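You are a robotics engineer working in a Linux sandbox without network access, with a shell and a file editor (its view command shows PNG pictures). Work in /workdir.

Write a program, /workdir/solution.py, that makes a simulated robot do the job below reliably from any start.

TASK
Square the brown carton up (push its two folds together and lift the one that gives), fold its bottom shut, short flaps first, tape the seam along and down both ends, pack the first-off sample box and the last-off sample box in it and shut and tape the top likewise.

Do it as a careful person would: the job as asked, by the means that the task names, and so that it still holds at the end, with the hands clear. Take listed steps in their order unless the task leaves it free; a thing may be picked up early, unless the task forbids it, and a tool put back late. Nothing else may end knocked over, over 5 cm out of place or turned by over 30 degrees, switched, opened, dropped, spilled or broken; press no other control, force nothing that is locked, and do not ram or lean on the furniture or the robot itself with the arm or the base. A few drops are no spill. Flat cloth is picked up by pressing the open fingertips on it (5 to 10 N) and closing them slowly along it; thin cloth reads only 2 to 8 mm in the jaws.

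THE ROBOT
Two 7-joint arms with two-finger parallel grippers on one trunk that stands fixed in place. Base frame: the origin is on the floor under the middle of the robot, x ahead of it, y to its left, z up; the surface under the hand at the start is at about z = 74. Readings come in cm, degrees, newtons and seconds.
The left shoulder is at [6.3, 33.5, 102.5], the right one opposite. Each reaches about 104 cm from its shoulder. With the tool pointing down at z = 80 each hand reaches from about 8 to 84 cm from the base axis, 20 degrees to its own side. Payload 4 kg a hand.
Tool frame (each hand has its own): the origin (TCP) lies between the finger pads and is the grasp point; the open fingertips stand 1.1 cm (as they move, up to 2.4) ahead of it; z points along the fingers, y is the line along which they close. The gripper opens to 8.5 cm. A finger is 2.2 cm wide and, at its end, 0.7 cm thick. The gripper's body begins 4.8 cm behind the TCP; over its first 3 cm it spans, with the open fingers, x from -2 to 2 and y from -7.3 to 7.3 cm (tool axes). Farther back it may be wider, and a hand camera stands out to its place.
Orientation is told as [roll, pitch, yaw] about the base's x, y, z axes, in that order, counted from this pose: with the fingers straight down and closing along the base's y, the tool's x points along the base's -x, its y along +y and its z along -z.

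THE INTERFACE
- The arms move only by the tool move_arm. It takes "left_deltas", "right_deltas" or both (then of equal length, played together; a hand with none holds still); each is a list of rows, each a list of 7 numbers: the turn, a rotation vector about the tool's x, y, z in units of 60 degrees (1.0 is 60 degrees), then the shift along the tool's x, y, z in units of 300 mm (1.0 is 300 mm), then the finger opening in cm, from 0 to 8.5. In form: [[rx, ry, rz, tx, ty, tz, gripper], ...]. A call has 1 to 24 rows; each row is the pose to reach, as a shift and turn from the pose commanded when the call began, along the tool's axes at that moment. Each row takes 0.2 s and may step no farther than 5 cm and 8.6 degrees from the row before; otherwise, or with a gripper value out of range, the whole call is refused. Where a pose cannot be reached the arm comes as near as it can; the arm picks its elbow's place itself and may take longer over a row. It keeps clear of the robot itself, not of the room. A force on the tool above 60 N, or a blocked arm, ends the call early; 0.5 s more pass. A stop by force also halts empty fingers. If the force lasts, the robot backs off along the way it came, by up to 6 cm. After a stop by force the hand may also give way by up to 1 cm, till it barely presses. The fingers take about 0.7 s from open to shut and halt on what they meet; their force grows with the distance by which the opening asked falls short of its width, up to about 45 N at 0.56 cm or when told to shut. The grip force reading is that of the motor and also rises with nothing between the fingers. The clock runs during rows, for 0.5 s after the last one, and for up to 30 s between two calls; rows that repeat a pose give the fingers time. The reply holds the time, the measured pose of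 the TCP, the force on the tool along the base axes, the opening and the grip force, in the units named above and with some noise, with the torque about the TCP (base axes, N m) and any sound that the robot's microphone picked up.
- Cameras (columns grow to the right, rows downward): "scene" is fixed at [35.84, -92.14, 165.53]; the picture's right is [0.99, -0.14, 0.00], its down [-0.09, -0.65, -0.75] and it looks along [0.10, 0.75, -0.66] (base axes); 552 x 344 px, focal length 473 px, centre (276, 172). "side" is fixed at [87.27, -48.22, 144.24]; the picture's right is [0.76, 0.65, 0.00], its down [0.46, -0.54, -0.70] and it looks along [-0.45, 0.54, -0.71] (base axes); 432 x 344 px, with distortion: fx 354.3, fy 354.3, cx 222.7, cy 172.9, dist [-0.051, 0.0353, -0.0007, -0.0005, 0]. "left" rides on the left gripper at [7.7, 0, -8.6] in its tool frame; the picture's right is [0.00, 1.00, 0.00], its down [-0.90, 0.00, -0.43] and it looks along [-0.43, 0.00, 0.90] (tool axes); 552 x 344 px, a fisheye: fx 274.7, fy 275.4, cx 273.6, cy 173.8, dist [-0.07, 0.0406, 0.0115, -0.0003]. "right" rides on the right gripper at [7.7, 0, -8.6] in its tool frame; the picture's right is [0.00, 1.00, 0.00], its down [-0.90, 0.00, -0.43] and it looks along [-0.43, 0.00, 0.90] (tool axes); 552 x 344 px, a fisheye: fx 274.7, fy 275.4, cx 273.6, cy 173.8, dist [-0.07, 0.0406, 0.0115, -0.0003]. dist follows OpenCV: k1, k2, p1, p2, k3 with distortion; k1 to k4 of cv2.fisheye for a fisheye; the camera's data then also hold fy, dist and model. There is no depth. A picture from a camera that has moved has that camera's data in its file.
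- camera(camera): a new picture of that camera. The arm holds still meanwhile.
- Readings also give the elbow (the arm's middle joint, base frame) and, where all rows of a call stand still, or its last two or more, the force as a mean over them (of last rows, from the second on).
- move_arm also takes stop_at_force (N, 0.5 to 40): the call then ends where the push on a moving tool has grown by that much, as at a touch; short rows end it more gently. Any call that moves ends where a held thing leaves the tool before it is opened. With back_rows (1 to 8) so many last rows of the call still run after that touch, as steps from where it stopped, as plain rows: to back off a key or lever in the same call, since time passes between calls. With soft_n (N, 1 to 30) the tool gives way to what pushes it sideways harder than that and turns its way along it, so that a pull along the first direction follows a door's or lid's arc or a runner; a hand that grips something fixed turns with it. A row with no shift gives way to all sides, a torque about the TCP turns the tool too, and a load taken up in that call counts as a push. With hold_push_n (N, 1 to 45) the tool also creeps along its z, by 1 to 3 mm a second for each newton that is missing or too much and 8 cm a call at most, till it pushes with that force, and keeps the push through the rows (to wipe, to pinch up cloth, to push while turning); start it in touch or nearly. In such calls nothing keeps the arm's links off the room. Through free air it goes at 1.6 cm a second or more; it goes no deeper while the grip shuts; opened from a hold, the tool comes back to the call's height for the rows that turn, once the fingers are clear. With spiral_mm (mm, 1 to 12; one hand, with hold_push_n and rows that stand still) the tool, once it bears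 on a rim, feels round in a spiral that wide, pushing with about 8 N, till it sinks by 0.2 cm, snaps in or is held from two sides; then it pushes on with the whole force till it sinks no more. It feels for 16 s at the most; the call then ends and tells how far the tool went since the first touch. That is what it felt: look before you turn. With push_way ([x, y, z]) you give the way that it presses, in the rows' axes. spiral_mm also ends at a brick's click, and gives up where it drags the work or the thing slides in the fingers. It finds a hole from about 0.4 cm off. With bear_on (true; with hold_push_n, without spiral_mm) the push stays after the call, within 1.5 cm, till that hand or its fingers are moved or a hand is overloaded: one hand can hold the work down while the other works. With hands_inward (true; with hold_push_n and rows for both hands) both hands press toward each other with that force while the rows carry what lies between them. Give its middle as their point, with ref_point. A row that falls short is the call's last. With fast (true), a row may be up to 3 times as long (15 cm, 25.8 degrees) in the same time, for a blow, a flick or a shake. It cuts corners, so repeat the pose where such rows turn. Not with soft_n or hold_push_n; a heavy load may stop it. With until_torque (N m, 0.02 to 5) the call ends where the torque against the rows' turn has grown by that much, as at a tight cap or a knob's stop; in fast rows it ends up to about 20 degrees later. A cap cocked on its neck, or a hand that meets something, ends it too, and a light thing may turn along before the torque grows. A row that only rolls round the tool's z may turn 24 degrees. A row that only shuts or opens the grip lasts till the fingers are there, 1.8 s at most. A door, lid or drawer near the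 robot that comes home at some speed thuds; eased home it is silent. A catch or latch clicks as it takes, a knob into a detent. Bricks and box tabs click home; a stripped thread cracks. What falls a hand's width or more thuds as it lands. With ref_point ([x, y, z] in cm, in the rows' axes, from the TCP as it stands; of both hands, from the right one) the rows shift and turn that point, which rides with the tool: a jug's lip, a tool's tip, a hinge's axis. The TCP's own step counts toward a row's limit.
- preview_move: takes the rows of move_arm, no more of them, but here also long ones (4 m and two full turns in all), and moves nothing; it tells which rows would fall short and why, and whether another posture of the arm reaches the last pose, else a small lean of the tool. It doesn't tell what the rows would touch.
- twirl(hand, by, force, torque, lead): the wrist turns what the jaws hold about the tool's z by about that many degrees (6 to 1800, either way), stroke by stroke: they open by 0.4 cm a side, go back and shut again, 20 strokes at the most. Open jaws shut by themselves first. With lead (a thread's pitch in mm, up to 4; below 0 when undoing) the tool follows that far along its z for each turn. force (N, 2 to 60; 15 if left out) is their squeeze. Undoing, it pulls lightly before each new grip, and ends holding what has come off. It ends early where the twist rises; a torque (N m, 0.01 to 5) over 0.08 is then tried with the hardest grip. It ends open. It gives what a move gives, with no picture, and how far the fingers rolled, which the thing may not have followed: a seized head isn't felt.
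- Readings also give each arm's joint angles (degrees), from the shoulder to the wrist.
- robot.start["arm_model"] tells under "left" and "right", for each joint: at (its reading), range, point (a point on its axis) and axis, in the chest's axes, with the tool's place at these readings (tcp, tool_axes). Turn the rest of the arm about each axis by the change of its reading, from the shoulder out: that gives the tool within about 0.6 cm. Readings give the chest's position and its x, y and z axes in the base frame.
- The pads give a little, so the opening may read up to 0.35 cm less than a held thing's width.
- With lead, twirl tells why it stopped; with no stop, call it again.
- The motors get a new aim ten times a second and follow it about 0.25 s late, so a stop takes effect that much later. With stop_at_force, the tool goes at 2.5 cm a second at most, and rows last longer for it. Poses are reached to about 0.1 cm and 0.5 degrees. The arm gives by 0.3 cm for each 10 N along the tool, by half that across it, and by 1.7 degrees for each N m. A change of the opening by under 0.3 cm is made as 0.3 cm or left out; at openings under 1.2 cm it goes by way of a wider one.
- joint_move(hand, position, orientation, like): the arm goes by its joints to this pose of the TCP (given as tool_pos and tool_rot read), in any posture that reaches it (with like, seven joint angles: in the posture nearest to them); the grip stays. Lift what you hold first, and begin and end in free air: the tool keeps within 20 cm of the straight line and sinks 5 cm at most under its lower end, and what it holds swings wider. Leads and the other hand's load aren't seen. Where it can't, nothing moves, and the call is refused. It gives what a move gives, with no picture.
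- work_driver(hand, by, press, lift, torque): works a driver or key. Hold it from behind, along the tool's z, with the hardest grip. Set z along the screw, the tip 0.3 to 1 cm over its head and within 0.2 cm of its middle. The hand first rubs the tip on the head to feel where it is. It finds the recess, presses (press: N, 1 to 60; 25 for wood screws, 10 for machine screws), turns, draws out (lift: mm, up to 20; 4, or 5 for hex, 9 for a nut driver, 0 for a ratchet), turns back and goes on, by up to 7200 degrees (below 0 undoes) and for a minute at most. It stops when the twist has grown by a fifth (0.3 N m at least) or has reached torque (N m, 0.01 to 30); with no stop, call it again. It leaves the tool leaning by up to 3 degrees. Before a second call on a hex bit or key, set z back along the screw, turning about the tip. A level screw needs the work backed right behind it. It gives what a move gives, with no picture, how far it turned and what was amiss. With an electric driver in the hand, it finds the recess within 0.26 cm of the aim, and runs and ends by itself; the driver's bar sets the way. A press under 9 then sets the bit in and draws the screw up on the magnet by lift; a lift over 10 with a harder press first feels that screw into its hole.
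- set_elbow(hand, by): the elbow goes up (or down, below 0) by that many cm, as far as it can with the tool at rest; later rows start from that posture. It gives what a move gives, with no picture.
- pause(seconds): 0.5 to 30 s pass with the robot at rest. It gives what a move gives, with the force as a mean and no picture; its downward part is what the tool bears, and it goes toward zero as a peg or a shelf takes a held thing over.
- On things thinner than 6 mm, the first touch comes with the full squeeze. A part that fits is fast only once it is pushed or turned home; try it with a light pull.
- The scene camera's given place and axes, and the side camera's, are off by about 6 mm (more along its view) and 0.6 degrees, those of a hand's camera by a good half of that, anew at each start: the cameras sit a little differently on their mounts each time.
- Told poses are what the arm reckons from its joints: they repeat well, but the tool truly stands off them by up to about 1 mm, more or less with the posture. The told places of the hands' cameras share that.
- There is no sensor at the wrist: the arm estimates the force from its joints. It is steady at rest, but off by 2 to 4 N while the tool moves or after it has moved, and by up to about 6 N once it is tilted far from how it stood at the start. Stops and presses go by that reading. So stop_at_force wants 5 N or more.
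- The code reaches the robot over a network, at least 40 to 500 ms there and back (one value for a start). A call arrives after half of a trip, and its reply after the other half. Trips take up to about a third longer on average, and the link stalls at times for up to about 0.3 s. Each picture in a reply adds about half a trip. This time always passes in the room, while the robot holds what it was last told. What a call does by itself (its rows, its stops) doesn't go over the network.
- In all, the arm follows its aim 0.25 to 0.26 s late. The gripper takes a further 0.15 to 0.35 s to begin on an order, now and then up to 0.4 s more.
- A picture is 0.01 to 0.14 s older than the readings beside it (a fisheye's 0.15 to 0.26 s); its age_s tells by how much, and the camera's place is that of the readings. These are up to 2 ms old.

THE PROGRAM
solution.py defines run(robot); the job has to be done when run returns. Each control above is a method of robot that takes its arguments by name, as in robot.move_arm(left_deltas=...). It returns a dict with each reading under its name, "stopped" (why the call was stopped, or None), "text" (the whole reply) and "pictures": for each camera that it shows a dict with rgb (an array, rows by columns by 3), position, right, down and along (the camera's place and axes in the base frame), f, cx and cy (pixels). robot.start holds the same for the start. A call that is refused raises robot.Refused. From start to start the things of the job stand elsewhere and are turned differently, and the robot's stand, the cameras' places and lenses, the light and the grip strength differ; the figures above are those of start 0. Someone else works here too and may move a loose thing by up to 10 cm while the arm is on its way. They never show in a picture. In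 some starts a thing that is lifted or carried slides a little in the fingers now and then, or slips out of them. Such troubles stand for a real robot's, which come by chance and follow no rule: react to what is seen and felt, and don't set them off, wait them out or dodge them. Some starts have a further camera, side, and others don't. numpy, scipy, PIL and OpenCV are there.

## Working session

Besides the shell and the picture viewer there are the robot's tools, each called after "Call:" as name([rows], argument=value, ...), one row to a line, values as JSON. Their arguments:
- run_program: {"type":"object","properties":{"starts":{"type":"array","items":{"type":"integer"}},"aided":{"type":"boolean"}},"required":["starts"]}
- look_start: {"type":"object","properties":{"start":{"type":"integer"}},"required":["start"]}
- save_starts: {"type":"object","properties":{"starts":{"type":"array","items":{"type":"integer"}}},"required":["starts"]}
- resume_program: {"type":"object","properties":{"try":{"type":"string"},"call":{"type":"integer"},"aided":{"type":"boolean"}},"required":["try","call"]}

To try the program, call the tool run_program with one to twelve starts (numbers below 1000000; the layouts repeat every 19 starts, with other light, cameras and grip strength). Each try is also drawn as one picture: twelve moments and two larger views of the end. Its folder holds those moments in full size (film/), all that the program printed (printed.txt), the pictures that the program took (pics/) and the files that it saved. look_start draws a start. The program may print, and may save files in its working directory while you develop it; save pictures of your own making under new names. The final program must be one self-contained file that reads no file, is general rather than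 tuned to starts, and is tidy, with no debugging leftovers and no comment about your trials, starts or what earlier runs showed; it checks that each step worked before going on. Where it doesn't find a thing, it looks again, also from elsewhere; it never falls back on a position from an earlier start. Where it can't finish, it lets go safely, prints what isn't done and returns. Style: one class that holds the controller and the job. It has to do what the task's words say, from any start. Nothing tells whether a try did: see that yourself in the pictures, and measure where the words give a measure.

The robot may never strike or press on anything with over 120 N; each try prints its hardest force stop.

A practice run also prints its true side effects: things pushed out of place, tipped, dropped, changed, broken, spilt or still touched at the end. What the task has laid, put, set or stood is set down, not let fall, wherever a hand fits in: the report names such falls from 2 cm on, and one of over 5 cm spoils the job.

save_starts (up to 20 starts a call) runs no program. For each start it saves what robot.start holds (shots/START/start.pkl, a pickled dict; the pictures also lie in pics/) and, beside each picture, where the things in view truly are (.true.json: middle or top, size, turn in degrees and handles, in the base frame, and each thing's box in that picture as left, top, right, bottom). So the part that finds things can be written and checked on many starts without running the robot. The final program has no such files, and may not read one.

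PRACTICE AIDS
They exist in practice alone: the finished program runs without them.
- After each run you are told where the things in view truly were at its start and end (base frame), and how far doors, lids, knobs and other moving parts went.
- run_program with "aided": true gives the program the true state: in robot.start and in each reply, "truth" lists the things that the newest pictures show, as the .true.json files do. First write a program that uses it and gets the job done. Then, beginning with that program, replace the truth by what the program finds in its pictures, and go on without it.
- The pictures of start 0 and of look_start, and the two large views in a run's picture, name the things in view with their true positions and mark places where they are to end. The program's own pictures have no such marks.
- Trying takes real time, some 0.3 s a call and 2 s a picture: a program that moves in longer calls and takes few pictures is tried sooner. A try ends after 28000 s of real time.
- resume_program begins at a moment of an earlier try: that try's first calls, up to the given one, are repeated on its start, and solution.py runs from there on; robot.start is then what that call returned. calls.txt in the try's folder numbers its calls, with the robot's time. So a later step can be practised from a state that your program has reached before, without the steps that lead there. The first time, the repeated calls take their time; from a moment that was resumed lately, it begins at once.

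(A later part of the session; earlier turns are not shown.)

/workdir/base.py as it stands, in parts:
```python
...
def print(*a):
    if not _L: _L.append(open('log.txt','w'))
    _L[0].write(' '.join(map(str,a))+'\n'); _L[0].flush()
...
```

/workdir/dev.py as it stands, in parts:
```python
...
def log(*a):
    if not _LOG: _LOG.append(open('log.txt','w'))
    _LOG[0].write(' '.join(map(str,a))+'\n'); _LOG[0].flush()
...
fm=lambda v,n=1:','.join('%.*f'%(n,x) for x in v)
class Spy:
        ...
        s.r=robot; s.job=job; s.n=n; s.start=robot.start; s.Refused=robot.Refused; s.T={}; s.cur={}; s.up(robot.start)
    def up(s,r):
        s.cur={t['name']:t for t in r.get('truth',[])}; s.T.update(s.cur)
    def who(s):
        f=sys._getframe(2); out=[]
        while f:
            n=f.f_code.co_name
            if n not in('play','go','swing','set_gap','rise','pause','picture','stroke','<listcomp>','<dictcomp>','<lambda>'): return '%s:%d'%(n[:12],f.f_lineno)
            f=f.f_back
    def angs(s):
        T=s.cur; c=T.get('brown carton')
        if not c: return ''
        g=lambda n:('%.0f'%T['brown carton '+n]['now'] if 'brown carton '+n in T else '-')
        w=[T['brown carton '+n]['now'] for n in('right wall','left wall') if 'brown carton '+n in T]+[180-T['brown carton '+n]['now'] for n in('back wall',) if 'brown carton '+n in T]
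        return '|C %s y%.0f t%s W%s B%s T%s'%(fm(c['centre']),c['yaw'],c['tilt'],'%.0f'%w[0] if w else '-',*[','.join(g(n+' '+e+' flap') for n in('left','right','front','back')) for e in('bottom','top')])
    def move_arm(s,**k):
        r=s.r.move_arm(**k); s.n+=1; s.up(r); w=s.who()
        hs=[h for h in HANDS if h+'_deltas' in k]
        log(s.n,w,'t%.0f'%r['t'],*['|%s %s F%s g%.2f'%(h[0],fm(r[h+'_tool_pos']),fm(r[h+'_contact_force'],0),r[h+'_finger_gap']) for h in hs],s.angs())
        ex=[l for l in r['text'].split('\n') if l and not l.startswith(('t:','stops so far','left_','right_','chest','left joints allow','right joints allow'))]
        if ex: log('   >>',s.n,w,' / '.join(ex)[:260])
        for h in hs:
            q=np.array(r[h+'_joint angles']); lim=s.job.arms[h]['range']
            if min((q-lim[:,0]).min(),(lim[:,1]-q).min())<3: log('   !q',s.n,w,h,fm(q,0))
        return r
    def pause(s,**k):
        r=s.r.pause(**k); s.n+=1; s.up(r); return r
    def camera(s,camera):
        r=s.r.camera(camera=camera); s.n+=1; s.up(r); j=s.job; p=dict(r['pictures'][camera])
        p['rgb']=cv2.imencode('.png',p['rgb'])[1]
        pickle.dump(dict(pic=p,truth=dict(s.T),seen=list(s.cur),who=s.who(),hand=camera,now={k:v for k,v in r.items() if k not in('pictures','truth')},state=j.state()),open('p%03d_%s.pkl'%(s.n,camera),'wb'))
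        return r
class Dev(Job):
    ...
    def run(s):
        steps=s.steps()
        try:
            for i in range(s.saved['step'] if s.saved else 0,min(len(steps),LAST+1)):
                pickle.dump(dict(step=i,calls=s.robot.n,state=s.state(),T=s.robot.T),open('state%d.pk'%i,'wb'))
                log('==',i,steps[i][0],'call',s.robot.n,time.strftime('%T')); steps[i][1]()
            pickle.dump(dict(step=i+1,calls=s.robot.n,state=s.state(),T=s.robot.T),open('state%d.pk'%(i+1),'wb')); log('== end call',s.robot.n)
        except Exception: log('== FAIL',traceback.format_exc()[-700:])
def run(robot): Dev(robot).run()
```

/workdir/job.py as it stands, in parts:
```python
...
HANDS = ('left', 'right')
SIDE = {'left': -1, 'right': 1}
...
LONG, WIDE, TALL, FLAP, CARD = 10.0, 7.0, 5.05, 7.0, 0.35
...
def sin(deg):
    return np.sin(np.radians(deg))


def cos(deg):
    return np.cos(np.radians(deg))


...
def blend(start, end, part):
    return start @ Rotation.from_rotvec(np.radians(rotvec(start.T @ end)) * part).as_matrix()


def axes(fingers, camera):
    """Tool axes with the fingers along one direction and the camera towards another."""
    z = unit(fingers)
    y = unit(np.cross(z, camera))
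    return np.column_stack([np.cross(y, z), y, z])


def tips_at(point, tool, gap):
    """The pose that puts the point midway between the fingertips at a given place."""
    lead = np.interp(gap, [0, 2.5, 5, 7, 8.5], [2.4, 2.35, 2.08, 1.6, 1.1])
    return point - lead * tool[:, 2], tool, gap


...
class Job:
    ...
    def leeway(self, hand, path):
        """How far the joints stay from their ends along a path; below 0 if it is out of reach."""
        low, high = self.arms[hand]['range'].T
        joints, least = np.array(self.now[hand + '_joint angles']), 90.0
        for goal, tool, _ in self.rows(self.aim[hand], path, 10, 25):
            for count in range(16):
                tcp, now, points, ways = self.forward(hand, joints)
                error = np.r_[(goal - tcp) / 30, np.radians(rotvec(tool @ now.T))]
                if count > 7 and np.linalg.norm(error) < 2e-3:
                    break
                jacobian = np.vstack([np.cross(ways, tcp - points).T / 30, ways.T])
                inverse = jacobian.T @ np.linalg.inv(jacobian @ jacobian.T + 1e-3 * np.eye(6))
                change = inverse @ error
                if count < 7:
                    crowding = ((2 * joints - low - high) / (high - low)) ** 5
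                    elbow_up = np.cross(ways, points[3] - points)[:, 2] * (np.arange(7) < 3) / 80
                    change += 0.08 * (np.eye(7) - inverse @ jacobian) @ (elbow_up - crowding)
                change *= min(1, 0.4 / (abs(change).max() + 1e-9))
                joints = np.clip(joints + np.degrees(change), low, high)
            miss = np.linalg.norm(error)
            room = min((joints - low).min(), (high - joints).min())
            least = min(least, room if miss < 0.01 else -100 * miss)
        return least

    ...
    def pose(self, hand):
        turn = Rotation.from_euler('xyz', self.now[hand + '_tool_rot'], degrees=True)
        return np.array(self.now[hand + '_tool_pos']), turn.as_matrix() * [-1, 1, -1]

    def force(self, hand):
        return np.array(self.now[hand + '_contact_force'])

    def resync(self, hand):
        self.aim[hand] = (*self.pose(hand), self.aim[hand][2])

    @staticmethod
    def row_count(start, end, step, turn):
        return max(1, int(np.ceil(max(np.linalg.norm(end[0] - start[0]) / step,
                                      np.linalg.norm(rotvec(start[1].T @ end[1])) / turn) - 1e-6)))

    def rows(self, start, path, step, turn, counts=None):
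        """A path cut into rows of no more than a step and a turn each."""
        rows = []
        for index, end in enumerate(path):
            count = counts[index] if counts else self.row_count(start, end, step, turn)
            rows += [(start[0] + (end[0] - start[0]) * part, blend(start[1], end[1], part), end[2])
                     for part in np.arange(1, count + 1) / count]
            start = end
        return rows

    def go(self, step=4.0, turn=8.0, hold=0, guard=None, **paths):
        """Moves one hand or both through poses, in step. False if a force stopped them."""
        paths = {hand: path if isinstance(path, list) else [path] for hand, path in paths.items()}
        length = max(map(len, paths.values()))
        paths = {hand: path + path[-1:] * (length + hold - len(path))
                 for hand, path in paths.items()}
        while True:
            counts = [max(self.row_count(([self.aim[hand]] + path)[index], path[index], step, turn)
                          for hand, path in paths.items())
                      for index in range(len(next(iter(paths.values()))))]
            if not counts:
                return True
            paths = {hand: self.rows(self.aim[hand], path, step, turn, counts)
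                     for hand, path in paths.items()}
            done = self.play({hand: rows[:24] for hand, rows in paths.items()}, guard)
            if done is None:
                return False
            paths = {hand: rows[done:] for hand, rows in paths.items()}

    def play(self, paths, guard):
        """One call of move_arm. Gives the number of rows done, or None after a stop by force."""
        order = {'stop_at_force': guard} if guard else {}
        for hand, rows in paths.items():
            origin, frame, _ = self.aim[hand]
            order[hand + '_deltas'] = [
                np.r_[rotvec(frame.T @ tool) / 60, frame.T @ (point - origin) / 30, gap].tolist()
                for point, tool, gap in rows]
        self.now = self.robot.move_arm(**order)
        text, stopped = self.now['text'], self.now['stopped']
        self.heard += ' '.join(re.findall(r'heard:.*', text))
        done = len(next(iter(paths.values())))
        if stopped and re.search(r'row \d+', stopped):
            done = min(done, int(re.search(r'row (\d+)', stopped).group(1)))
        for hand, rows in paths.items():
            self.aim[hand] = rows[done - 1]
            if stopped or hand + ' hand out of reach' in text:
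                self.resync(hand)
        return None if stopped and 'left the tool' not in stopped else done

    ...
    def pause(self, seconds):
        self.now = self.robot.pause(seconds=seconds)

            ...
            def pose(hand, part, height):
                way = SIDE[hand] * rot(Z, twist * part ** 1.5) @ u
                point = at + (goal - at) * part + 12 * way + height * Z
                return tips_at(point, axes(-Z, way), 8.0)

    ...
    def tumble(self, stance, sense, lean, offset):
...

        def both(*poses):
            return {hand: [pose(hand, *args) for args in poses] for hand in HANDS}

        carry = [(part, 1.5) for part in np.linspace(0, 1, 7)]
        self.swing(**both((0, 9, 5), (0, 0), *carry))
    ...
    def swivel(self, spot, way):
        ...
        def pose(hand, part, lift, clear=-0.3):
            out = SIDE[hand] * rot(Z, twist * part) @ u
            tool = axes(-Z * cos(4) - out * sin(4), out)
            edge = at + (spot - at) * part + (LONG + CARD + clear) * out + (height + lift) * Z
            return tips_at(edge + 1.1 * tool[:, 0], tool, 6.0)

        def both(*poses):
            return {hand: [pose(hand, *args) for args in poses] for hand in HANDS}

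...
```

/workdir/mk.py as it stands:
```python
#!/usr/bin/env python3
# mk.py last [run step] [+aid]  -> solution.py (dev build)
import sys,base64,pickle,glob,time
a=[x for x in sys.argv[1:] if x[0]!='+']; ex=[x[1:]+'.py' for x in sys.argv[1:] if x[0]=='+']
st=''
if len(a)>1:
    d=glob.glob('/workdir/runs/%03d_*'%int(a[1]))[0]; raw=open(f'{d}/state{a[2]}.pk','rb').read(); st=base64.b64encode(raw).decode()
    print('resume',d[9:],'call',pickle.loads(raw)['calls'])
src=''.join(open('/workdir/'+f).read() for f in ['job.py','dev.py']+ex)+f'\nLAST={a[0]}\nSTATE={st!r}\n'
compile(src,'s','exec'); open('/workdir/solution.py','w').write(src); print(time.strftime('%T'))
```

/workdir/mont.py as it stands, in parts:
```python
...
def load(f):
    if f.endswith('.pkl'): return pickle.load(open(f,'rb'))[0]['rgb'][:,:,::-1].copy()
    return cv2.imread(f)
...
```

```bash
cd /workdir && python3 - <<'E'
s=open('job.py').read()
a=s.index("        while True:\n            counts = [max("); b=s.index("    def play(self")
s=s[:a]+'''        counts = [max(self.row_count(([self.aim[hand]] + path)[index], path[index], step, turn)
                      for hand, path in paths.items()) for index in range(length + hold)]
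        paths = {hand: self.rows(self.aim[hand], path, counts) for hand, path in paths.items()}
        done = 0
        while done < sum(counts):
            lead = max(self.row_count(self.aim[hand], rows[done], 4.9, 8.55)
                       for hand, rows in paths.items())
            played = self.play({hand: (self.rows(self.aim[hand], [rows[done]], [lead])
                                       + rows[done + 1:])[:24] for hand, rows in paths.items()}, guard)
            if played is None:
                return False
            if played < lead:
                raise RuntimeError('a hand cannot reach where it has to go')
            done += played - lead + 1
        return True

'''+s[b:]
a=s.index("    def rows(self"); b=s.index("    def go(self")
s=s[:a]+'''    @staticmethod
    def rows(start, path, counts):
        """A path with each of its legs cut into so many rows."""
        return [(last[0] + (end[0] - last[0]) * part, blend(last[1], end[1], part), end[2])
                for last, end, count in zip([start] + path, path, counts)
                for part in np.arange(1, count + 1) / count]

'''+s[b:]
s=s.replace('''        for goal, tool, _ in self.rows(self.aim[hand], path, 10, 25):
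''','''        counts = [self.row_count(*leg, 10, 25) for leg in zip([self.aim[hand]] + path, path)]
        for goal, tool, _ in self.rows(self.aim[hand], path, counts):
''')
old=s[s.index("            tool = axes(-Z * cos(4) - out * sin(4), out)"):s.index("        def both(*poses):\n            return {hand: [pose(hand, *args) for args in poses] for hand in HANDS}\n\n        carry = [(part, 0.5)")]
new='''            lean = 4 if hand == 'left' else 18
            tool = axes(-Z * cos(lean) - out * sin(lean), -SIDE[hand] * out)
            edge = at + (spot - at) * part + (LONG + CARD + clear) * out + (height + lift) * Z
            return tips_at(edge - 1.1 * SIDE[hand] * tool[:, 0], tool, 6.0)

'''
s=s.replace(old,new)
open('job.py','w').write(s)
d=open('dev.py').read()
d=d.replace("r=s.r.move_arm(**k); s.n+=1; s.up(r); w=s.who()","s.dog(); r=s.r.move_arm(**k); s.n+=1; s.up(r); w=s.who()")
d=d.replace("r=s.r.pause(**k); s.n+=1","s.dog(); r=s.r.pause(**k); s.n+=1").replace("r=s.r.camera(camera=camera); s.n+=1","s.dog(); r=s.r.camera(camera=camera); s.n+=1")
d=d.replace("    def up(s,r):","    def dog(s):\n        if s.n>800: raise KeyboardInterrupt('watchdog')\n    def up(s,r):")
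d=d.replace("except Exception: log('== FAIL'","except BaseException: log('== FAIL'")
d=d.replace("for h in hs],s.angs())","for h in hs],s.angs(),'||',*[h[0]+' '+fm(r[h+'_joint angles'],0) for h in hs])")
d=d.replace("if min((q-lim[:,0]).min(),(lim[:,1]-q).min())<3:","if min((q-lim[:,0]).min(),(lim[:,1]-q).min())<3 or q[5]<15:")
open('dev.py','w').write(d)
E
./mk.py 13 +aid; python3 - <<'E'
import pickle
s=pickle.load(open('/workdir/shots/3/start.pkl','rb'))
print(s['arm_model']['right']['range'])
E
nproc
```

```text
15:14:46
[[-175.0, 175.0], [-126.0, 126.0], [-175.0, 175.0], [2.0, 145.0], [-175.0, 175.0], [-117.0, 117.0], [-175.0, 175.0]]
2
```

Call:
run_program(starts=[13,12,0], aided=true)

```text
start 13: the program ran to its end; ended at 701 s after 314 calls; force stops 0; side effects: none; picture: runs/027_start13/film.png
truly, at the start (base frame, cm): brown carton middle [34.2, -24.1, 74.2], turned -18.0 degrees; first-off sample box middle [47.2, 10.7, 77.4], turned -61.0 degrees; brown carton inside top [32.8, -28.3, 81.3], turned -18.0 degrees; last-off sample box middle [52.3, -4.2, 77.4], turned 137.0 degrees; brown carton back bottom flap middle [44.9, -36.5, 75.1], turned to 0.0 degrees (shut 90.0, open 0.0); brown carton right bottom flap middle [47.9, -37.0, 74.4], turned to -0.0 degrees (shut 90.0, open 0.0); red tape gun middle [43.8, -57.2, 76.9], turned -5.0 degrees; brown carton back wall middle [47.5, -28.3, 75.1], turned to 178.0 degrees (shut 90.0, open 0.0); brown carton front bottom flap middle [31.6, -32.3, 74.2], turned to 0.0 degrees (shut 90.0, open 0.0); brown carton left top flap middle [33.8, -15.3, 74.8], turned to 0.0 degrees (shut 90.0, open 0.0); brown carton front top flap middle [36.8, -15.8, 74.2], turned to 0.0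 degrees (shut 90.0, open 0.0); brown carton left bottom flap middle [28.8, -31.0, 74.8], turned to 0.0 degrees (shut 90.0, open 0.0); brown carton back top flap middle [50.1, -20.0, 75.1], turned to 0.0 degrees (shut 90.0, open 0.0); brown carton right top flap middle [52.9, -21.3, 74.4], turned to -0.0 degrees (shut 90.0, open 0.0); brown carton left wall middle [31.3, -23.2, 74.8], turned to 2.0 degrees (shut 90.0, open 0.0); leaflet middle [73.1, -20.2, 87.3], turned -90.0 degrees
truly, at the end (base frame, cm): brown carton middle [46.6, -6.2, 79.2], turned -150.0 degrees; first-off sample box middle [46.6, 2.1, 78.1], turned -149.0 degrees; brown carton inside top [43.0, 0.0, 74.8], turned -150.0 degrees; last-off sample box middle [39.4, -1.9, 78.1], turned -150.0 degrees; brown carton front top flap middle [44.8, -3.1, 84.3], turned to 90.3 degrees (shut 90.0, open 0.0); brown carton back top flap middle [41.1, 3.1, 84.3], turned to 90.3 degrees (shut 90.0, open 0.0); brown carton right top flap middle [37.2, -3.3, 83.9], turned to 89.9 degrees (shut 90.0, open 0.0); brown carton left top flap middle [48.7, 3.3, 83.9], turned to 89.9 degrees (shut 90.0, open 0.0); brown carton back wall middle [39.3, 6.2, 79.2], turned to 90.4 degrees (shut 90.0, open 0.0); brown carton right wall middle [34.2, -5.1, 79.2], turned to 89.6 degrees (shut 90.0, open 0.0); brown carton left wall middle [51.8, 5.1, 79.2], turned to 89.6 degrees (shut 90.0, open 0.0); brown carton front bottom flap middle [44.8, -3.1, 74.2], turned to 90.0 degrees (shut 90.0, open 0.0); brown carton back bottom flap middle [41.1, 3.1, 74.2], turned to 90.0 degrees (shut 90.0, open 0.0); brown carton left bottom flap middle [48.7, 3.3, 74.5], turned to 89.7 degrees (shut 90.0, open 0.0); leaflet middle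 [73.1, -20.2, 87.3], turned -90.0 degrees
truly, parts that move: brown carton back bottom flap turns from 90 (shut) to 0 (open) degrees: 0 at the start, 0 to 90.3 on the way, 90 at the end; brown carton right bottom flap turns from 90 (shut) to 0 (open) degrees: -0 at the start, -0 to 111.9 on the way, 89.7 at the end; brown carton back wall turns from 90 (shut) to 0 (open) degrees: 178 at the start, 45.8 to 178 on the way, 90.4 at the end; brown carton front bottom flap turns from 90 (shut) to 0 (open) degrees: 0 at the start, -0.3 to 90.3 on the way, 90 at the end; brown carton left top flap turns from 90 (shut) to 0 (open) degrees: 0 at the start, 0 to 104.8 on the way, 89.9 at the end; brown carton front top flap turns from 90 (shut) to 0 (open) degrees: 0 at the start, 0 to 90.3 on the way, 90.3 at the end; brown carton left bottom flap turns from 90 (shut) to 0 (open) degrees: 0 at the start, 0 to 112.4 on the way, 89.7 at the end; brown carton back top flap turns from 90 (shut) to 0 (open) degrees: 0 at the start, 0 to 90.3 on the way, 90.3 at the end

start 12: the program ran to its end; ended at 7 s after 8 calls; force stops 0; side effects: none; picture: runs/027_start12/film.png
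truly, at the start (base frame, cm): brown carton middle [39.8, -17.6, 74.2], turned -76.0 degrees; first-off sample box middle [59.1, 4.6, 77.4], turned -118.0 degrees; brown carton inside top [35.4, -18.7, 81.3], turned -76.0 degrees; last-off sample box middle [44.7, 11.2, 77.4], turned -127.0 degrees; leaflet middle [68.3, -25.1, 87.3], turned -77.0 degrees; brown carton back top flap middle [51.6, -29.1, 75.1], turned to 0.0 degrees (shut 90.0, open 0.0); brown carton back wall middle [43.2, -31.2, 75.1], turned to 178.0 degrees (shut 90.0, open 0.0); brown carton right top flap middle [51.9, -32.1, 74.4], turned to -0.0 degrees (shut 90.0, open 0.0); brown carton right wall middle [43.9, -34.1, 74.4], turned to 2.0 degrees (shut 90.0, open 0.0); brown carton back bottom flap middle [34.8, -33.3, 75.1], turned to 0.0 degrees (shut 90.0, open 0.0); brown carton front top flap middle [48.1, -15.5, 74.2], turned to 0.0 degrees (shut 90.0, open 0.0); brown carton left top flap middle [47.0, -12.7, 74.8], turned to 0.0 degrees (shut 90.0, open 0.0); brown carton left wall middle [39.0, -14.7, 74.8], turned to 2.0 degrees (shut 90.0, open 0.0); brown carton right bottom flap middle [35.9, -36.1, 74.4], turned to -0.0 degrees (shut 90.0, open 0.0); brown carton front bottom flap middle [31.4, -19.7, 74.2], turned to 0.0 degrees (shut 90.0, open 0.0); brown carton left bottom flap middle [31.0, -16.7, 74.8], turned to 0.0 degrees (shut 90.0, open 0.0)
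truly, at the end (base frame, cm): brown carton middle [39.8, -17.6, 74.2], turned -76.0 degrees; first-off sample box middle [59.1, 4.6, 77.4], turned -118.0 degrees; brown carton inside top [35.4, -18.7, 81.3], turned -76.0 degrees; last-off sample box middle [44.7, 11.2, 77.4], turned -127.0 degrees; leaflet middle [68.3, -25.1, 87.3], turned -77.0 degrees; brown carton back top flap middle [51.6, -29.1, 75.1], turned to 0.0 degrees (shut 90.0, open 0.0); brown carton right top flap middle [51.9, -32.1, 74.4], turned to -0.0 degrees (shut 90.0, open 0.0); brown carton back wall middle [43.2, -31.2, 75.1], turned to 178.0 degrees (shut 90.0, open 0.0); brown carton right wall middle [43.9, -34.1, 74.4], turned to 2.0 degrees (shut 90.0, open 0.0); brown carton front top flap middle [48.1, -15.5, 74.2], turned to 0.0 degrees (shut 90.0, open 0.0); brown carton back bottom flap middle [34.8, -33.3, 75.1], turned to 0.0 degrees (shut 90.0, open 0.0); brown carton right bottom flap middle [35.9, -36.1, 74.4], turned to -0.0 degrees (shut 90.0, open 0.0); brown carton left top flap middle [47.0, -12.7, 74.8], turned to 0.0 degrees (shut 90.0, open 0.0); brown carton left wall middle [39.0, -14.7, 74.8], turned to 2.0 degrees (shut 90.0, open 0.0); brown carton front bottom flap middle [31.4, -19.7, 74.2], turned to 0.0 degrees (shut 90.0, open 0.0); brown carton left bottom flap middle [31.0, -16.7, 74.8], turned to 0.0 degrees (shut 90.0, open 0.0)
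truly, parts that move: brown carton back top flap turns from 90 (shut) to 0 (open) degrees: 0 at the start, 0 to 0 on the way, 0 at the end; brown carton back wall turns from 90 (shut) to 0 (open) degrees: 178 at the start, 178 to 178 on the way, 178 at the end; brown carton right top flap turns from 90 (shut) to 0 (open) degrees: -0 at the start, -0 to -0 on the way, -0 at the end; brown carton right wall turns from 90 (shut) to 0 (open) degrees: 2 at the start, 2 to 2 on the way, 2 at the end; brown carton back bottom flap turns from 90 (shut) to 0 (open) degrees: 0 at the start, 0 to 0 on the way, 0 at the end; brown carton front top flap turns from 90 (shut) to 0 (open) degrees: 0 at the start, 0 to 0 on the way, 0 at the end; brown carton left top flap turns from 90 (shut) to 0 (open) degrees: 0 at the start, 0 to 0 on the way, 0 at the end; brown carton left wall turns from 90 (shut) to 0 (open) degrees: 2 at the start, 2 to 2 on the way, 2 at the end

start 0: the program ran to its end; ended at 19 s after 9 calls; force stops 0; side effects: none; picture: runs/027_start0/film.png
truly, at the start (base frame, cm): brown carton middle [49.0, -4.4, 74.2], turned -98.0 degrees; first-off sample box middle [48.6, 20.9, 77.4], turned -154.0 degrees; brown carton inside top [44.6, -3.8, 81.3], turned -98.0 degrees; last-off sample box middle [38.9, 23.1, 77.4], turned 178.0 degrees; brown carton back wall middle [47.0, -18.3, 75.1], turned to 178.0 degrees (shut 90.0, open 0.0); brown carton back top flap middle [55.6, -19.5, 75.1], turned to 0.0 degrees (shut 90.0, open 0.0); brown carton right wall middle [46.6, -21.3, 74.4], turned to 2.0 degrees (shut 90.0, open 0.0); brown carton back bottom flap middle [38.5, -17.1, 75.1], turned to 0.0 degrees (shut 90.0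, open 0.0); red tape gun middle [49.1, -38.5, 76.9], turned 24.0 degrees; brown carton front top flap middle [57.6, -5.6, 74.2], turned to 0.0 degrees (shut 90.0, open 0.0); brown carton left wall middle [49.4, -1.4, 74.8], turned to 2.0 degrees (shut 90.0, open 0.0); brown carton left top flap middle [57.6, -2.6, 74.8], turned to 0.0 degrees (shut 90.0, open 0.0); brown carton front bottom flap middle [40.5, -3.2, 74.2], turned to 0.0 degrees (shut 90.0, open 0.0); brown carton left bottom flap middle [41.3, -0.3, 74.8], turned to 0.0 degrees (shut 90.0, open 0.0); leaflet middle [78.2, 6.0, 87.3], turned -78.0 degrees
truly, at the end (base frame, cm): first-off sample box middle [48.6, 20.9, 77.4], turned -154.0 degrees; brown carton inside top [44.6, -3.8, 81.3], turned -98.0 degrees; last-off sample box middle [38.9, 23.1, 77.4], turned 178.0 degrees; red tape gun middle [49.1, -38.5, 76.9], turned 24.0 degrees; brown carton back top flap middle [55.6, -19.5, 75.1], turned to 0.0 degrees (shut 90.0, open 0.0); brown carton right wall middle [46.6, -21.3, 74.4], turned to 2.0 degrees (shut 90.0, open 0.0); brown carton back wall middle [47.0, -18.3, 75.1], turned to 178.0 degrees (shut 90.0, open 0.0); brown carton left wall middle [49.4, -1.4, 74.8], turned to 2.0 degrees (shut 90.0, open 0.0); leaflet middle [78.2, 6.0, 87.3], turned -78.0 degrees; brown carton left top flap middle [57.6, -2.6, 74.8], turned to 0.0 degrees (shut 90.0, open 0.0); brown carton left bottom flap middle [41.3, -0.3, 74.8], turned to 0.0 degrees (shut 90.0, open 0.0); brown carton back bottom flap middle [38.5, -17.1, 75.1], turned to 0.0 degrees (shut 90.0, open 0.0); brown carton front top flap middle [57.6, -5.6, 74.2], turned to 0.0 degrees (shut 90.0, open 0.0); brown carton front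 bottom flap middle [40.5, -3.2, 74.2], turned to 0.0 degrees (shut 90.0, open 0.0)
truly, parts that move: brown carton back wall turns from 90 (shut) to 0 (open) degrees: 178 at the start, 178 to 178 on the way, 178 at the end; brown carton back top flap turns from 90 (shut) to 0 (open) degrees: 0 at the start, 0 to 0 on the way, 0 at the end; brown carton right wall turns from 90 (shut) to 0 (open) degrees: 2 at the start, 2 to 2 on the way, 2 at the end; brown carton back bottom flap turns from 90 (shut) to 0 (open) degrees: 0 at the start, 0 to 0 on the way, 0 at the end; brown carton front top flap turns from 90 (shut) to 0 (open) degrees: 0 at the start, 0 to 0 on the way, 0 at the end; brown carton left wall turns from 90 (shut) to 0 (open) degrees: 2 at the start, 2 to 2 on the way, 2 at the end; brown carton left top flap turns from 90 (shut) to 0 (open) degrees: 0 at the start, 0 to 0 on the way, 0 at the end; brown carton front bottom flap turns from 90 (shut) to 0 (open) degrees: 0 at the start, 0 to 0 on the way, 0 at the end
```

```bash
cd /workdir; for s in 13 12 0; do echo "--- $s"; grep -E -A6 'FAIL' runs/027_start$s/log.txt | tail -8;  grep -E '^==|>>|!q' runs/027_start$s/log.txt | cut -c1-170; done; head -12 runs/027_start0/log.txt | cut -c1-220
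```

```text
--- 13
== 0 find the things call 0 15:15:06
== 1 move the boxes out of the way call 8 15:15:12
== 2 slide the carton to the work spot call 34 15:15:46
   >> 44 place_flat:380 stopped in row 8 (left hand): the held thing left the tool; the commanded pose is now the measured one
== 3 square the carton up call 49 15:16:12
   >> 54 square:420 stopped in row 5 (left hand): the held thing left the tool; the commanded pose is now the measured one
== 4 stand it on its top flaps call 66 15:17:10
   !q 68 tumble:463 right -50,60,-68,126,-32,14,138
   !q 69 tumble:464 left -61,73,-60,125,-10,15,135
   !q 69 tumble:464 right -42,78,-65,127,-25,-4,141
   !q 70 tumble:465 left -60,73,-60,125,-10,14,134
   !q 70 tumble:465 right -41,78,-65,127,-25,-6,141
== 5 fold the short bottom flaps call 78 15:17:32
== 6 fold the long bottom flaps call 87 15:17:52
== 7 tape the bottom call 103 15:18:32
   >> 130 tape:640 heard: rip
   >> 131 tape:642 heard: rip, rip, rip
   >> 133 hold_side:590 heard: rip
   >> 137 tape:645 heard: rip, rip, rip
   >> 140 tape:647 heard: snap
== 8 turn the carton over call 154 15:20:52
   !q 168 tumble:466 left -52,77,-64,127,31,4,89
   !q 168 tumble:466 right -50,74,-61,128,-34,4,153
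   !q 169 tumble:467 left -57,79,-66,126,32,10,91
   !q 169 tumble:467 right -54,72,-58,126,-31,10,153
   !q 180 tumble:466 left -48,73,-52,134,58,-18,78
   !q 180 tumble:466 right -55,84,-65,134,-14,-10,153
   !q 181 tumble:467 left -57,78,-58,132,65,-8,75
   !q 181 tumble:467 right -60,83,-63,132,-12,-4,153
   !q 182 tumble:468 right -68,65,-74,131,-17,12,142
== 9 pack the first-off sample box call 188 15:21:58
== 10 pack the last-off sample box call 206 15:22:24
   !q 224 take_box:315 left -27,26,-24,144,39,17,-31
   !q 225 take_box:316 left -27,26,-24,144,39,16,-31
   !q 226 take_box:317 left -27,25,-24,144,39,16,-31
== 11 fold the short top flaps call 236 15:23:02
== 12 fold the long top flaps call 245 15:23:25
   !q 249 fold_long_fl:553 right -51,66,-68,131,-16,14,109
   !q 250 fold_long_fl:554 right -50,66,-68,131,-16,14,109
== 13 tape the top call 262 15:24:13
   !q 266 swivel:490 right 63,23,16,134,-4,8,-14
   !q 267 swivel:491 right 66,22,18,138,-5,4,-16
   >> 290 tape:640 heard: rip, snap, rip, snap, rip
   >> 291 tape:642 heard: snap, rip, rip, rip
   >> 297 hold_side:593 heard: rip
   >> 298 tape:645 heard: rip, rip, rip
   >> 301 tape:647 heard: snap, rip, snap
== end call 314
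--- 12
== FAIL Traceback (most recent call last):
  File "solution.py", line 746, in run
    log('==',i,steps[i][0],'call',s.robot.n,time.strftime('%T')); steps[i][1]()
                                                                  ~~~~~~~~~~~^^
  File "solution.py", line 755, in _survey
    s.at,s.u=s.true_carton(); s.gun=s.true_thing('red tape gun')
                                    ~~~~~~~~~~~~^^^^^^^^^^^^^^^^
== 0 find the things call 0 15:15:06
== FAIL Traceback (most recent call last):
--- 0
== FAIL Traceback (most recent call last):
  File "solution.py", line 746, in run
    log('==',i,steps[i][0],'call',s.robot.n,time.strftime('%T')); steps[i][1]()
                                                                  ~~~~~~~~~~~^^
  File "solution.py", line 755, in _survey
    s.at,s.u=s.true_carton(); s.gun=s.true_thing('red tape gun')
             ~~~~~~~~~~~~~^^
== 0 find the things call 0 15:15:05
   !q 1 _survey:753 left 86,29,92,88,-29,92,-175
== FAIL Traceback (most recent call last):
== 0 find the things call 0 15:15:05
1 _survey:753 t3 |l 40.1,14.1,109.0 F-1,0,-1 g8.51 |r 40.0,-30.0,109.0 F2,1,0 g8.51 |C 49.0,-4.4,74.2 y-98 t0 W2 B0,-,0,0 T0,-,0,0 || l 86,29,92,88,-29,92,-175 r -45,10,-59,93,8,82,166
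   !q 1 _survey:753 left 86,29,92,88,-29,92,-175
5 _survey:753 t11 |l 46.6,14.1,109.0 F2,-1,0 g8.51 |r 52.0,-30.0,109.0 F1,0,1 g8.51  || l 49,20,37,76,-12,87,3 r -27,29,-53,72,23,90,157
6 _survey:753 t16 |l 52.0,13.9,109.0 F-4,-2,-1 g8.51 |r 52.0,-30.0,109.0 F1,0,1 g8.51  || l 25,26,5,65,-2,89,159 r -27,29,-53,72,23,90,157
== FAIL Traceback (most recent call last):
  File "solution.py", line 746, in run
    log('==',i,steps[i][0],'call',s.robot.n,time.strftime('%T')); steps[i][1]()
                                                                  ~~~~~~~~~~~^^
  File "solution.py", line 755, in _survey
    s.at,s.u=s.true_carton(); s.gun=s.true_thing('red tape gun')
             ~~~~~~~~~~~~~^^
```

View /workdir/runs/027_start13/film.png

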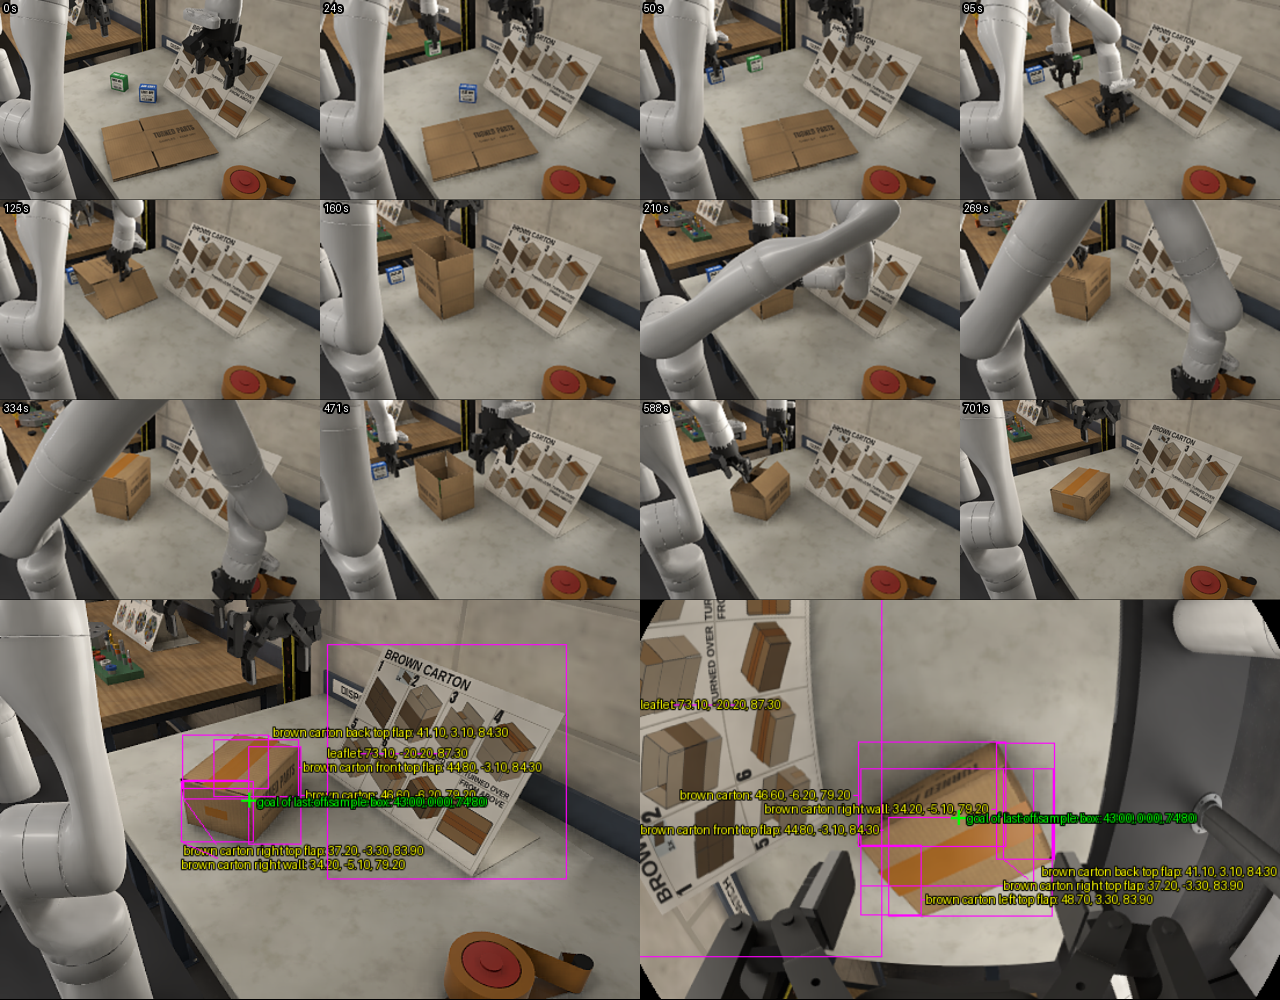

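```bash
cd /workdir && grep -E '#held|#red' runs/027_start13/log.txt; awk '$1>=124 && $1<=141 || $1>=284 && $1<=303 || $1==">>"' runs/027_start13/log.txt | sed -e 's/|C.*||/||/' | cut -c1-150 | tail -52; ls runs/027_start13/film; cat > show.py <<'E'
#!/usr/bin/env python3
# show.py cols scale files... (pkl or png) -> v/m.png
import sys,pickle,cv2,numpy as np
cols=int(sys.argv[1]); sc=float(sys.argv[2]); ims=[]
for f in sys.argv[3:]:
    if f.endswith('.pkl'): im=cv2.imdecode(pickle.load(open(f,'rb'))['pic']['rgb'],1)[...,::-1].copy()
    else: im=cv2.imread(f)
    im=cv2.resize(im,None,fx=sc,fy=sc,interpolation=cv2.INTER_AREA if sc<1 else cv2.INTER_CUBIC)
    cv2.putText(im,'/'.join(f.split('/')[-2:])[-26:-4],(3,12),0,.42,(0,255,255),1); ims.append(im)
h=max(i.shape[0] for i in ims); w=max(i.shape[1] for i in ims); rows=-(-len(ims)//cols)
M=np.zeros((h*rows,w*cols,3),np.uint8)
for k,i in enumerate(ims): M[k//cols*h:k//cols*h+i.shape[0],k%cols*w:k%cols*w+i.shape[1]]=i
cv2.imwrite('/workdir/v/m.png',M)
E
chmod +x show.py; ls runs/027_start13/*.pkl | xargs -n1 basename | tr '\n' ' '
```

```text
   #red tape gun [43.8, -57.2, 76.9] -5.0 0 True
   #red tape gun [43.8, -57.2, 76.9] -5.0 0 True
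   #held 4.1,-1.8,0.9 -5.2,0.0,0.9 31.6
   #held 4.1,-1.8,0.8 -5.2,0.0,0.8 31.4
   #red tape gun [43.9, -57.2, 76.9] -5.0 0 True
   #held 4.1,-1.8,0.9 -5.2,-0.0,1.0 31.5
   #held 4.1,-1.7,1.0 -5.2,0.1,1.0 31.5
   >> 44 place_flat:380 stopped in row 8 (left hand): the held thing left the tool; the commanded pose is now the measured one
   >> 54 square:420 stopped in row 5 (left hand): the held thing left the tool; the commanded pose is now the measured one
124 take_gun:613 t272 |r 39.5,-58.6,79.2 F1,0,-5 g2.21 || r -38,36,-0,110,0,33,32
125 take_gun:614 t275 |r 39.5,-58.6,99.7 F1,0,-6 g2.21 || r -38,18,-0,94,0,68,32
127 tape:637 t280 |r 45.0,-22.0,114.2 F2,-2,-6 g2.21 || r -39,44,-30,89,-54,103,-47
128 tape:638 t284 |r 56.0,7.0,104.7 F1,-4,-7 g2.21 || r 2,71,-31,47,-56,95,-63
130 tape:640 t287 |r 54.3,5.8,104.8 F6,0,-6 g2.21 || r -1,69,-31,55,-56,93,-58
   >> 130 tape:640 heard: rip
131 tape:642 t292 |r 49.9,3.3,111.0 F3,-2,1 g2.21 || r -6,58,-32,67,-58,92,-61
   >> 131 tape:642 heard: rip, rip, rip
132 hold_side:589 t294 |l 39.9,-1.8,97.2 F2,1,-0 g3.59 || l 26,35,-48,87,41,76,66
133 hold_side:590 t295 |l 35.8,5.1,99.2 F-0,1,-0 g3.59 || l 16,24,-54,100,36,72,68
   >> 133 hold_side:590 heard: rip
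134 hold_side:591 t298 |l 39.1,6.5,98.0 F2,-2,-2 g8.53 || l -36,36,-93,122,53,38,154
135 hold_side:592 t300 |l 40.0,4.8,94.6 F0,-1,-1 g8.53 || l -27,36,-82,123,60,32,148
136 hold_side:593 t301 |l 40.2,4.8,92.8 F1,-1,5 g8.53 || l -24,35,-77,125,64,28,144
137 tape:645 t307 |r 38.2,-3.7,110.1 F3,-2,-7 g2.21 || r -17,47,-32,97,-57,90,-50
   >> 137 tape:645 heard: rip, rip, rip
138 tape:645 t313 |r 27.2,-10.4,107.2 F1,-5,-7 g2.21 || r -34,45,-40,119,-48,83,0
139 tape:645 t317 |r 22.9,-12.9,99.1 F2,-4,-4 g2.24 || r -38,57,-37,127,-39,71,29
140 tape:647 t320 |r 26.1,-11.0,102.0 F-1,-5,-7 g2.21 || r -33,52,-36,122,-45,78,11
   >> 140 tape:647 heard: snap
141 tape:648 t322 |r 27.0,-10.5,112.5 F2,-4,-8 g2.21 || r -34,36,-38,118,-52,92,-18
284 take_gun:613 t623 |r 39.5,-58.7,79.4 F1,-1,-6 g2.21 || r -32,36,8,110,-8,34,39
285 take_gun:614 t626 |r 39.6,-58.6,99.8 F0,-1,-5 g2.21 || r -29,18,10,94,-3,68,35
287 tape:637 t631 |r 45.0,-22.0,107.3 F3,-4,-6 g2.21 || r -30,47,-14,94,-56,105,-33
288 tape:638 t634 |r 56.2,6.7,97.8 F2,-5,-6 g2.21 || r 4,75,-20,49,-63,97,-54
290 tape:640 t637 |r 54.4,5.6,97.7 F7,-1,-6 g2.21 || r 2,72,-20,56,-62,96,-49
   >> 290 tape:640 heard: rip, snap, rip, snap, rip
291 tape:642 t643 |r 50.0,3.2,104.0 F3,-3,2 g2.21 || r -1,61,-20,70,-64,96,-50
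   >> 291 tape:642 heard: snap, rip, rip, rip
292 hold_side:589 t644 |l 39.8,-1.7,90.3 F-0,0,-1 g3.51 || l -109,-34,-151,94,-1,53,104
293 hold_side:590 t645 |l 35.7,5.2,92.3 F1,0,-0 g3.51 || l -106,-23,-148,108,3,49,103
294 hold_side:591 t651 |l 38.2,6.2,91.5 F1,-2,-1 g8.48 || l -96,-24,-113,124,-56,38,-21
295 hold_side:591 t654 |l 39.1,6.7,91.2 F1,-2,0 g8.48 || l -103,-28,-108,129,-77,50,-74
296 hold_side:592 t656 |l 40.1,4.9,87.7 F0,-2,0 g8.48 || l -108,-34,-114,129,-86,50,-68
297 hold_side:593 t657 |l 40.1,4.9,86.0 F1,-1,2 g8.53 || l -109,-38,-116,130,-91,52,-63
   >> 297 hold_side:593 heard: rip
298 tape:645 t663 |r 38.2,-3.6,103.2 F2,-5,-6 g2.21 || r -9,51,-19,100,-60,92,-38
   >> 298 tape:645 heard: rip, rip, rip
299 tape:645 t668 |r 27.0,-10.1,100.2 F1,-5,-6 g2.24 || r -23,50,-23,122,-50,83,15
300 tape:645 t673 |r 22.7,-12.6,92.2 F2,-5,-6 g2.24 || r -28,64,-22,126,-42,71,44
301 tape:647 t676 |r 25.9,-10.7,95.1 F-1,-6,-7 g2.24 || r -23,58,-21,122,-47,78,25
   >> 301 tape:647 heard: snap, rip, snap
302 tape:648 t678 |r 26.8,-10.2,105.6 F3,-4,-6 g2.21 || r -21,41,-20,122,-52,90,-3
303 tape:649 t679 |l 38.1,8.4,93.8 F0,-2,0 g8.48 || l -99,-22,-103,129,-69,48,-79
00_0s.png
01_24s.png
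02_50s.png
03_95s.png
04_125s.png
05_160s.png
06_210s.png
07_269s.png
08_334s.png
09_471s.png
10_588s.png
11_701s.png
p003_left.pkl p004_right.pkl p007_left.pkl p008_right.pkl p011_left.pkl p024_left.pkl p038_left.pkl p039_right.pkl p048_left.pkl p049_right.pkl p065_left.pkl p066_right.pkl p077_left.pkl p078_right.pkl p086_left.pkl p087_right.pkl p102_left.pkl p103_right.pkl p112_left.pkl p113_right.pkl p120_right.pkl p126_right.pkl p129_right.pkl p153_left.pkl p154_right.pkl p163_left.pkl p164_right.pkl p175_left.pkl p176_right.pkl p187_left.pkl p188_right.pkl p192_left.pkl p205_left.pkl p206_right.pkl p210_left.pkl p219_left.pkl p222_left.pkl p235_left.pkl p236_right.pkl p244_left.pkl p245_right.pkl p261_left.pkl p262_right.pkl p272_left.pkl p273_right.pkl p280_right.pkl p286_right.pkl p289_right.pkl p313_left.pkl p314_right.pkl 
```

```bash
cd /workdir && r=runs/027_start13; ./show.py 2 1.15 $r/p153_left.pkl $r/p154_right.pkl $r/p313_left.pkl $r/p314_right.pkl $r/p129_right.pkl $r/p289_right.pkl; awk '$1>=210 && $1<=236' $r/log.txt | sed -e 's/|C.*||/||/' | cut -c1-150; grep '#.*box' $r/log.txt
```

```text
211 take_box:314 t468 |l 33.9,27.8,85.0 F-0,-1,1 g5.85 || l -23,22,-42,130,25,36,-38
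212 take_box:315 t469 |l 33.9,27.9,79.6 F0,1,-1 g5.85 || l -12,30,-29,134,37,24,-48
213 take_box:316 t471 |l 33.9,27.9,79.6 F-0,0,-1 g4.03 || l -12,30,-29,134,37,24,-48
214 take_box:317 t473 |l 33.9,27.9,79.6 F-0,0,-1 g3.33 || l -12,30,-29,134,37,24,-48
215 take_box:320 t475 |l 33.9,27.9,79.6 F-0,0,-1 g5.85 || l -12,30,-29,134,37,24,-48
216 take_box:308 t476 |l 33.9,27.9,94.1 F-0,-0,0 g5.85 || l -36,10,-52,122,10,53,-22
217 take_box:309 t477 |l 34.0,27.9,93.5 F0,0,1 g5.85 || l -35,11,-52,122,11,52,-22
220 take_box:309 t481 |l 29.2,36.2,93.6 F1,1,-0 g5.85 || l -54,-0,-45,130,-0,50,11
223 take_box:314 t484 |l 29.2,36.2,85.0 F-1,-0,-0 g5.85 || l -43,17,-42,139,22,31,-15
224 take_box:315 t485 |l 29.2,36.2,79.6 F-1,1,0 g5.85 || l -27,26,-24,144,39,17,-31
225 take_box:316 t487 |l 29.2,36.1,79.6 F-1,1,0 g4.03 || l -27,26,-24,144,39,16,-31
226 take_box:317 t489 |l 29.1,36.2,79.6 F-1,1,0 g3.59 || l -27,25,-24,144,39,16,-31
227 pack:350 t491 |l 29.3,36.1,99.6 F1,-1,-4 g3.59 || l -63,-9,-47,121,-7,65,21
228 pack:351 t494 |l 44.0,-4.3,99.5 F-0,1,-4 g3.59 || l -104,-53,-97,69,-53,97,-97
229 pack:352 t497 |l 44.0,-4.3,81.3 F1,2,-4 g3.59 || l -103,-66,-105,84,-64,79,-88
230 pack:353 t498 |l 43.9,-4.3,80.3 F-0,1,4 g3.59 || l -103,-67,-105,85,-65,78,-88
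231 pack:354 t501 |l 43.9,-4.3,80.3 F1,1,1 g4.89 || l -103,-67,-105,85,-65,78,-88
232 pack:355 t504 |l 44.1,-4.3,99.2 F0,-1,-0 g4.89 || l -104,-54,-96,70,-54,97,-96
233 view_carton:284 t506 |l 44.0,13.7,107.0 F-1,-0,0 g8.53 |r 44.0,-14.3,107.0 F0,-1,-1 g8.53 || l -109,-40,-89,82,-40,98,-76 r 32,16,8,84,-2,81,-114
   #first-off sample box [47.2, 10.7, 77.4] -61.0 0 True
   #last-off sample box [52.3, -4.2, 77.4] 137.0 0 True
   #first-off sample box [47.2, 10.7, 77.4] -61.0 0 True
   #last-off sample box [52.3, -4.2, 77.4] 137.0 0 True
   #first-off sample box [54.0, 28.0, 77.4] 0.0 0 True
   #last-off sample box [34.0, 27.9, 77.4] 180.0 0 True
   #last-off sample box [29.3, 36.2, 77.4] 178.0 0 True
   #last-off sample box [29.3, 36.2, 77.4] 178.0 0 True
```

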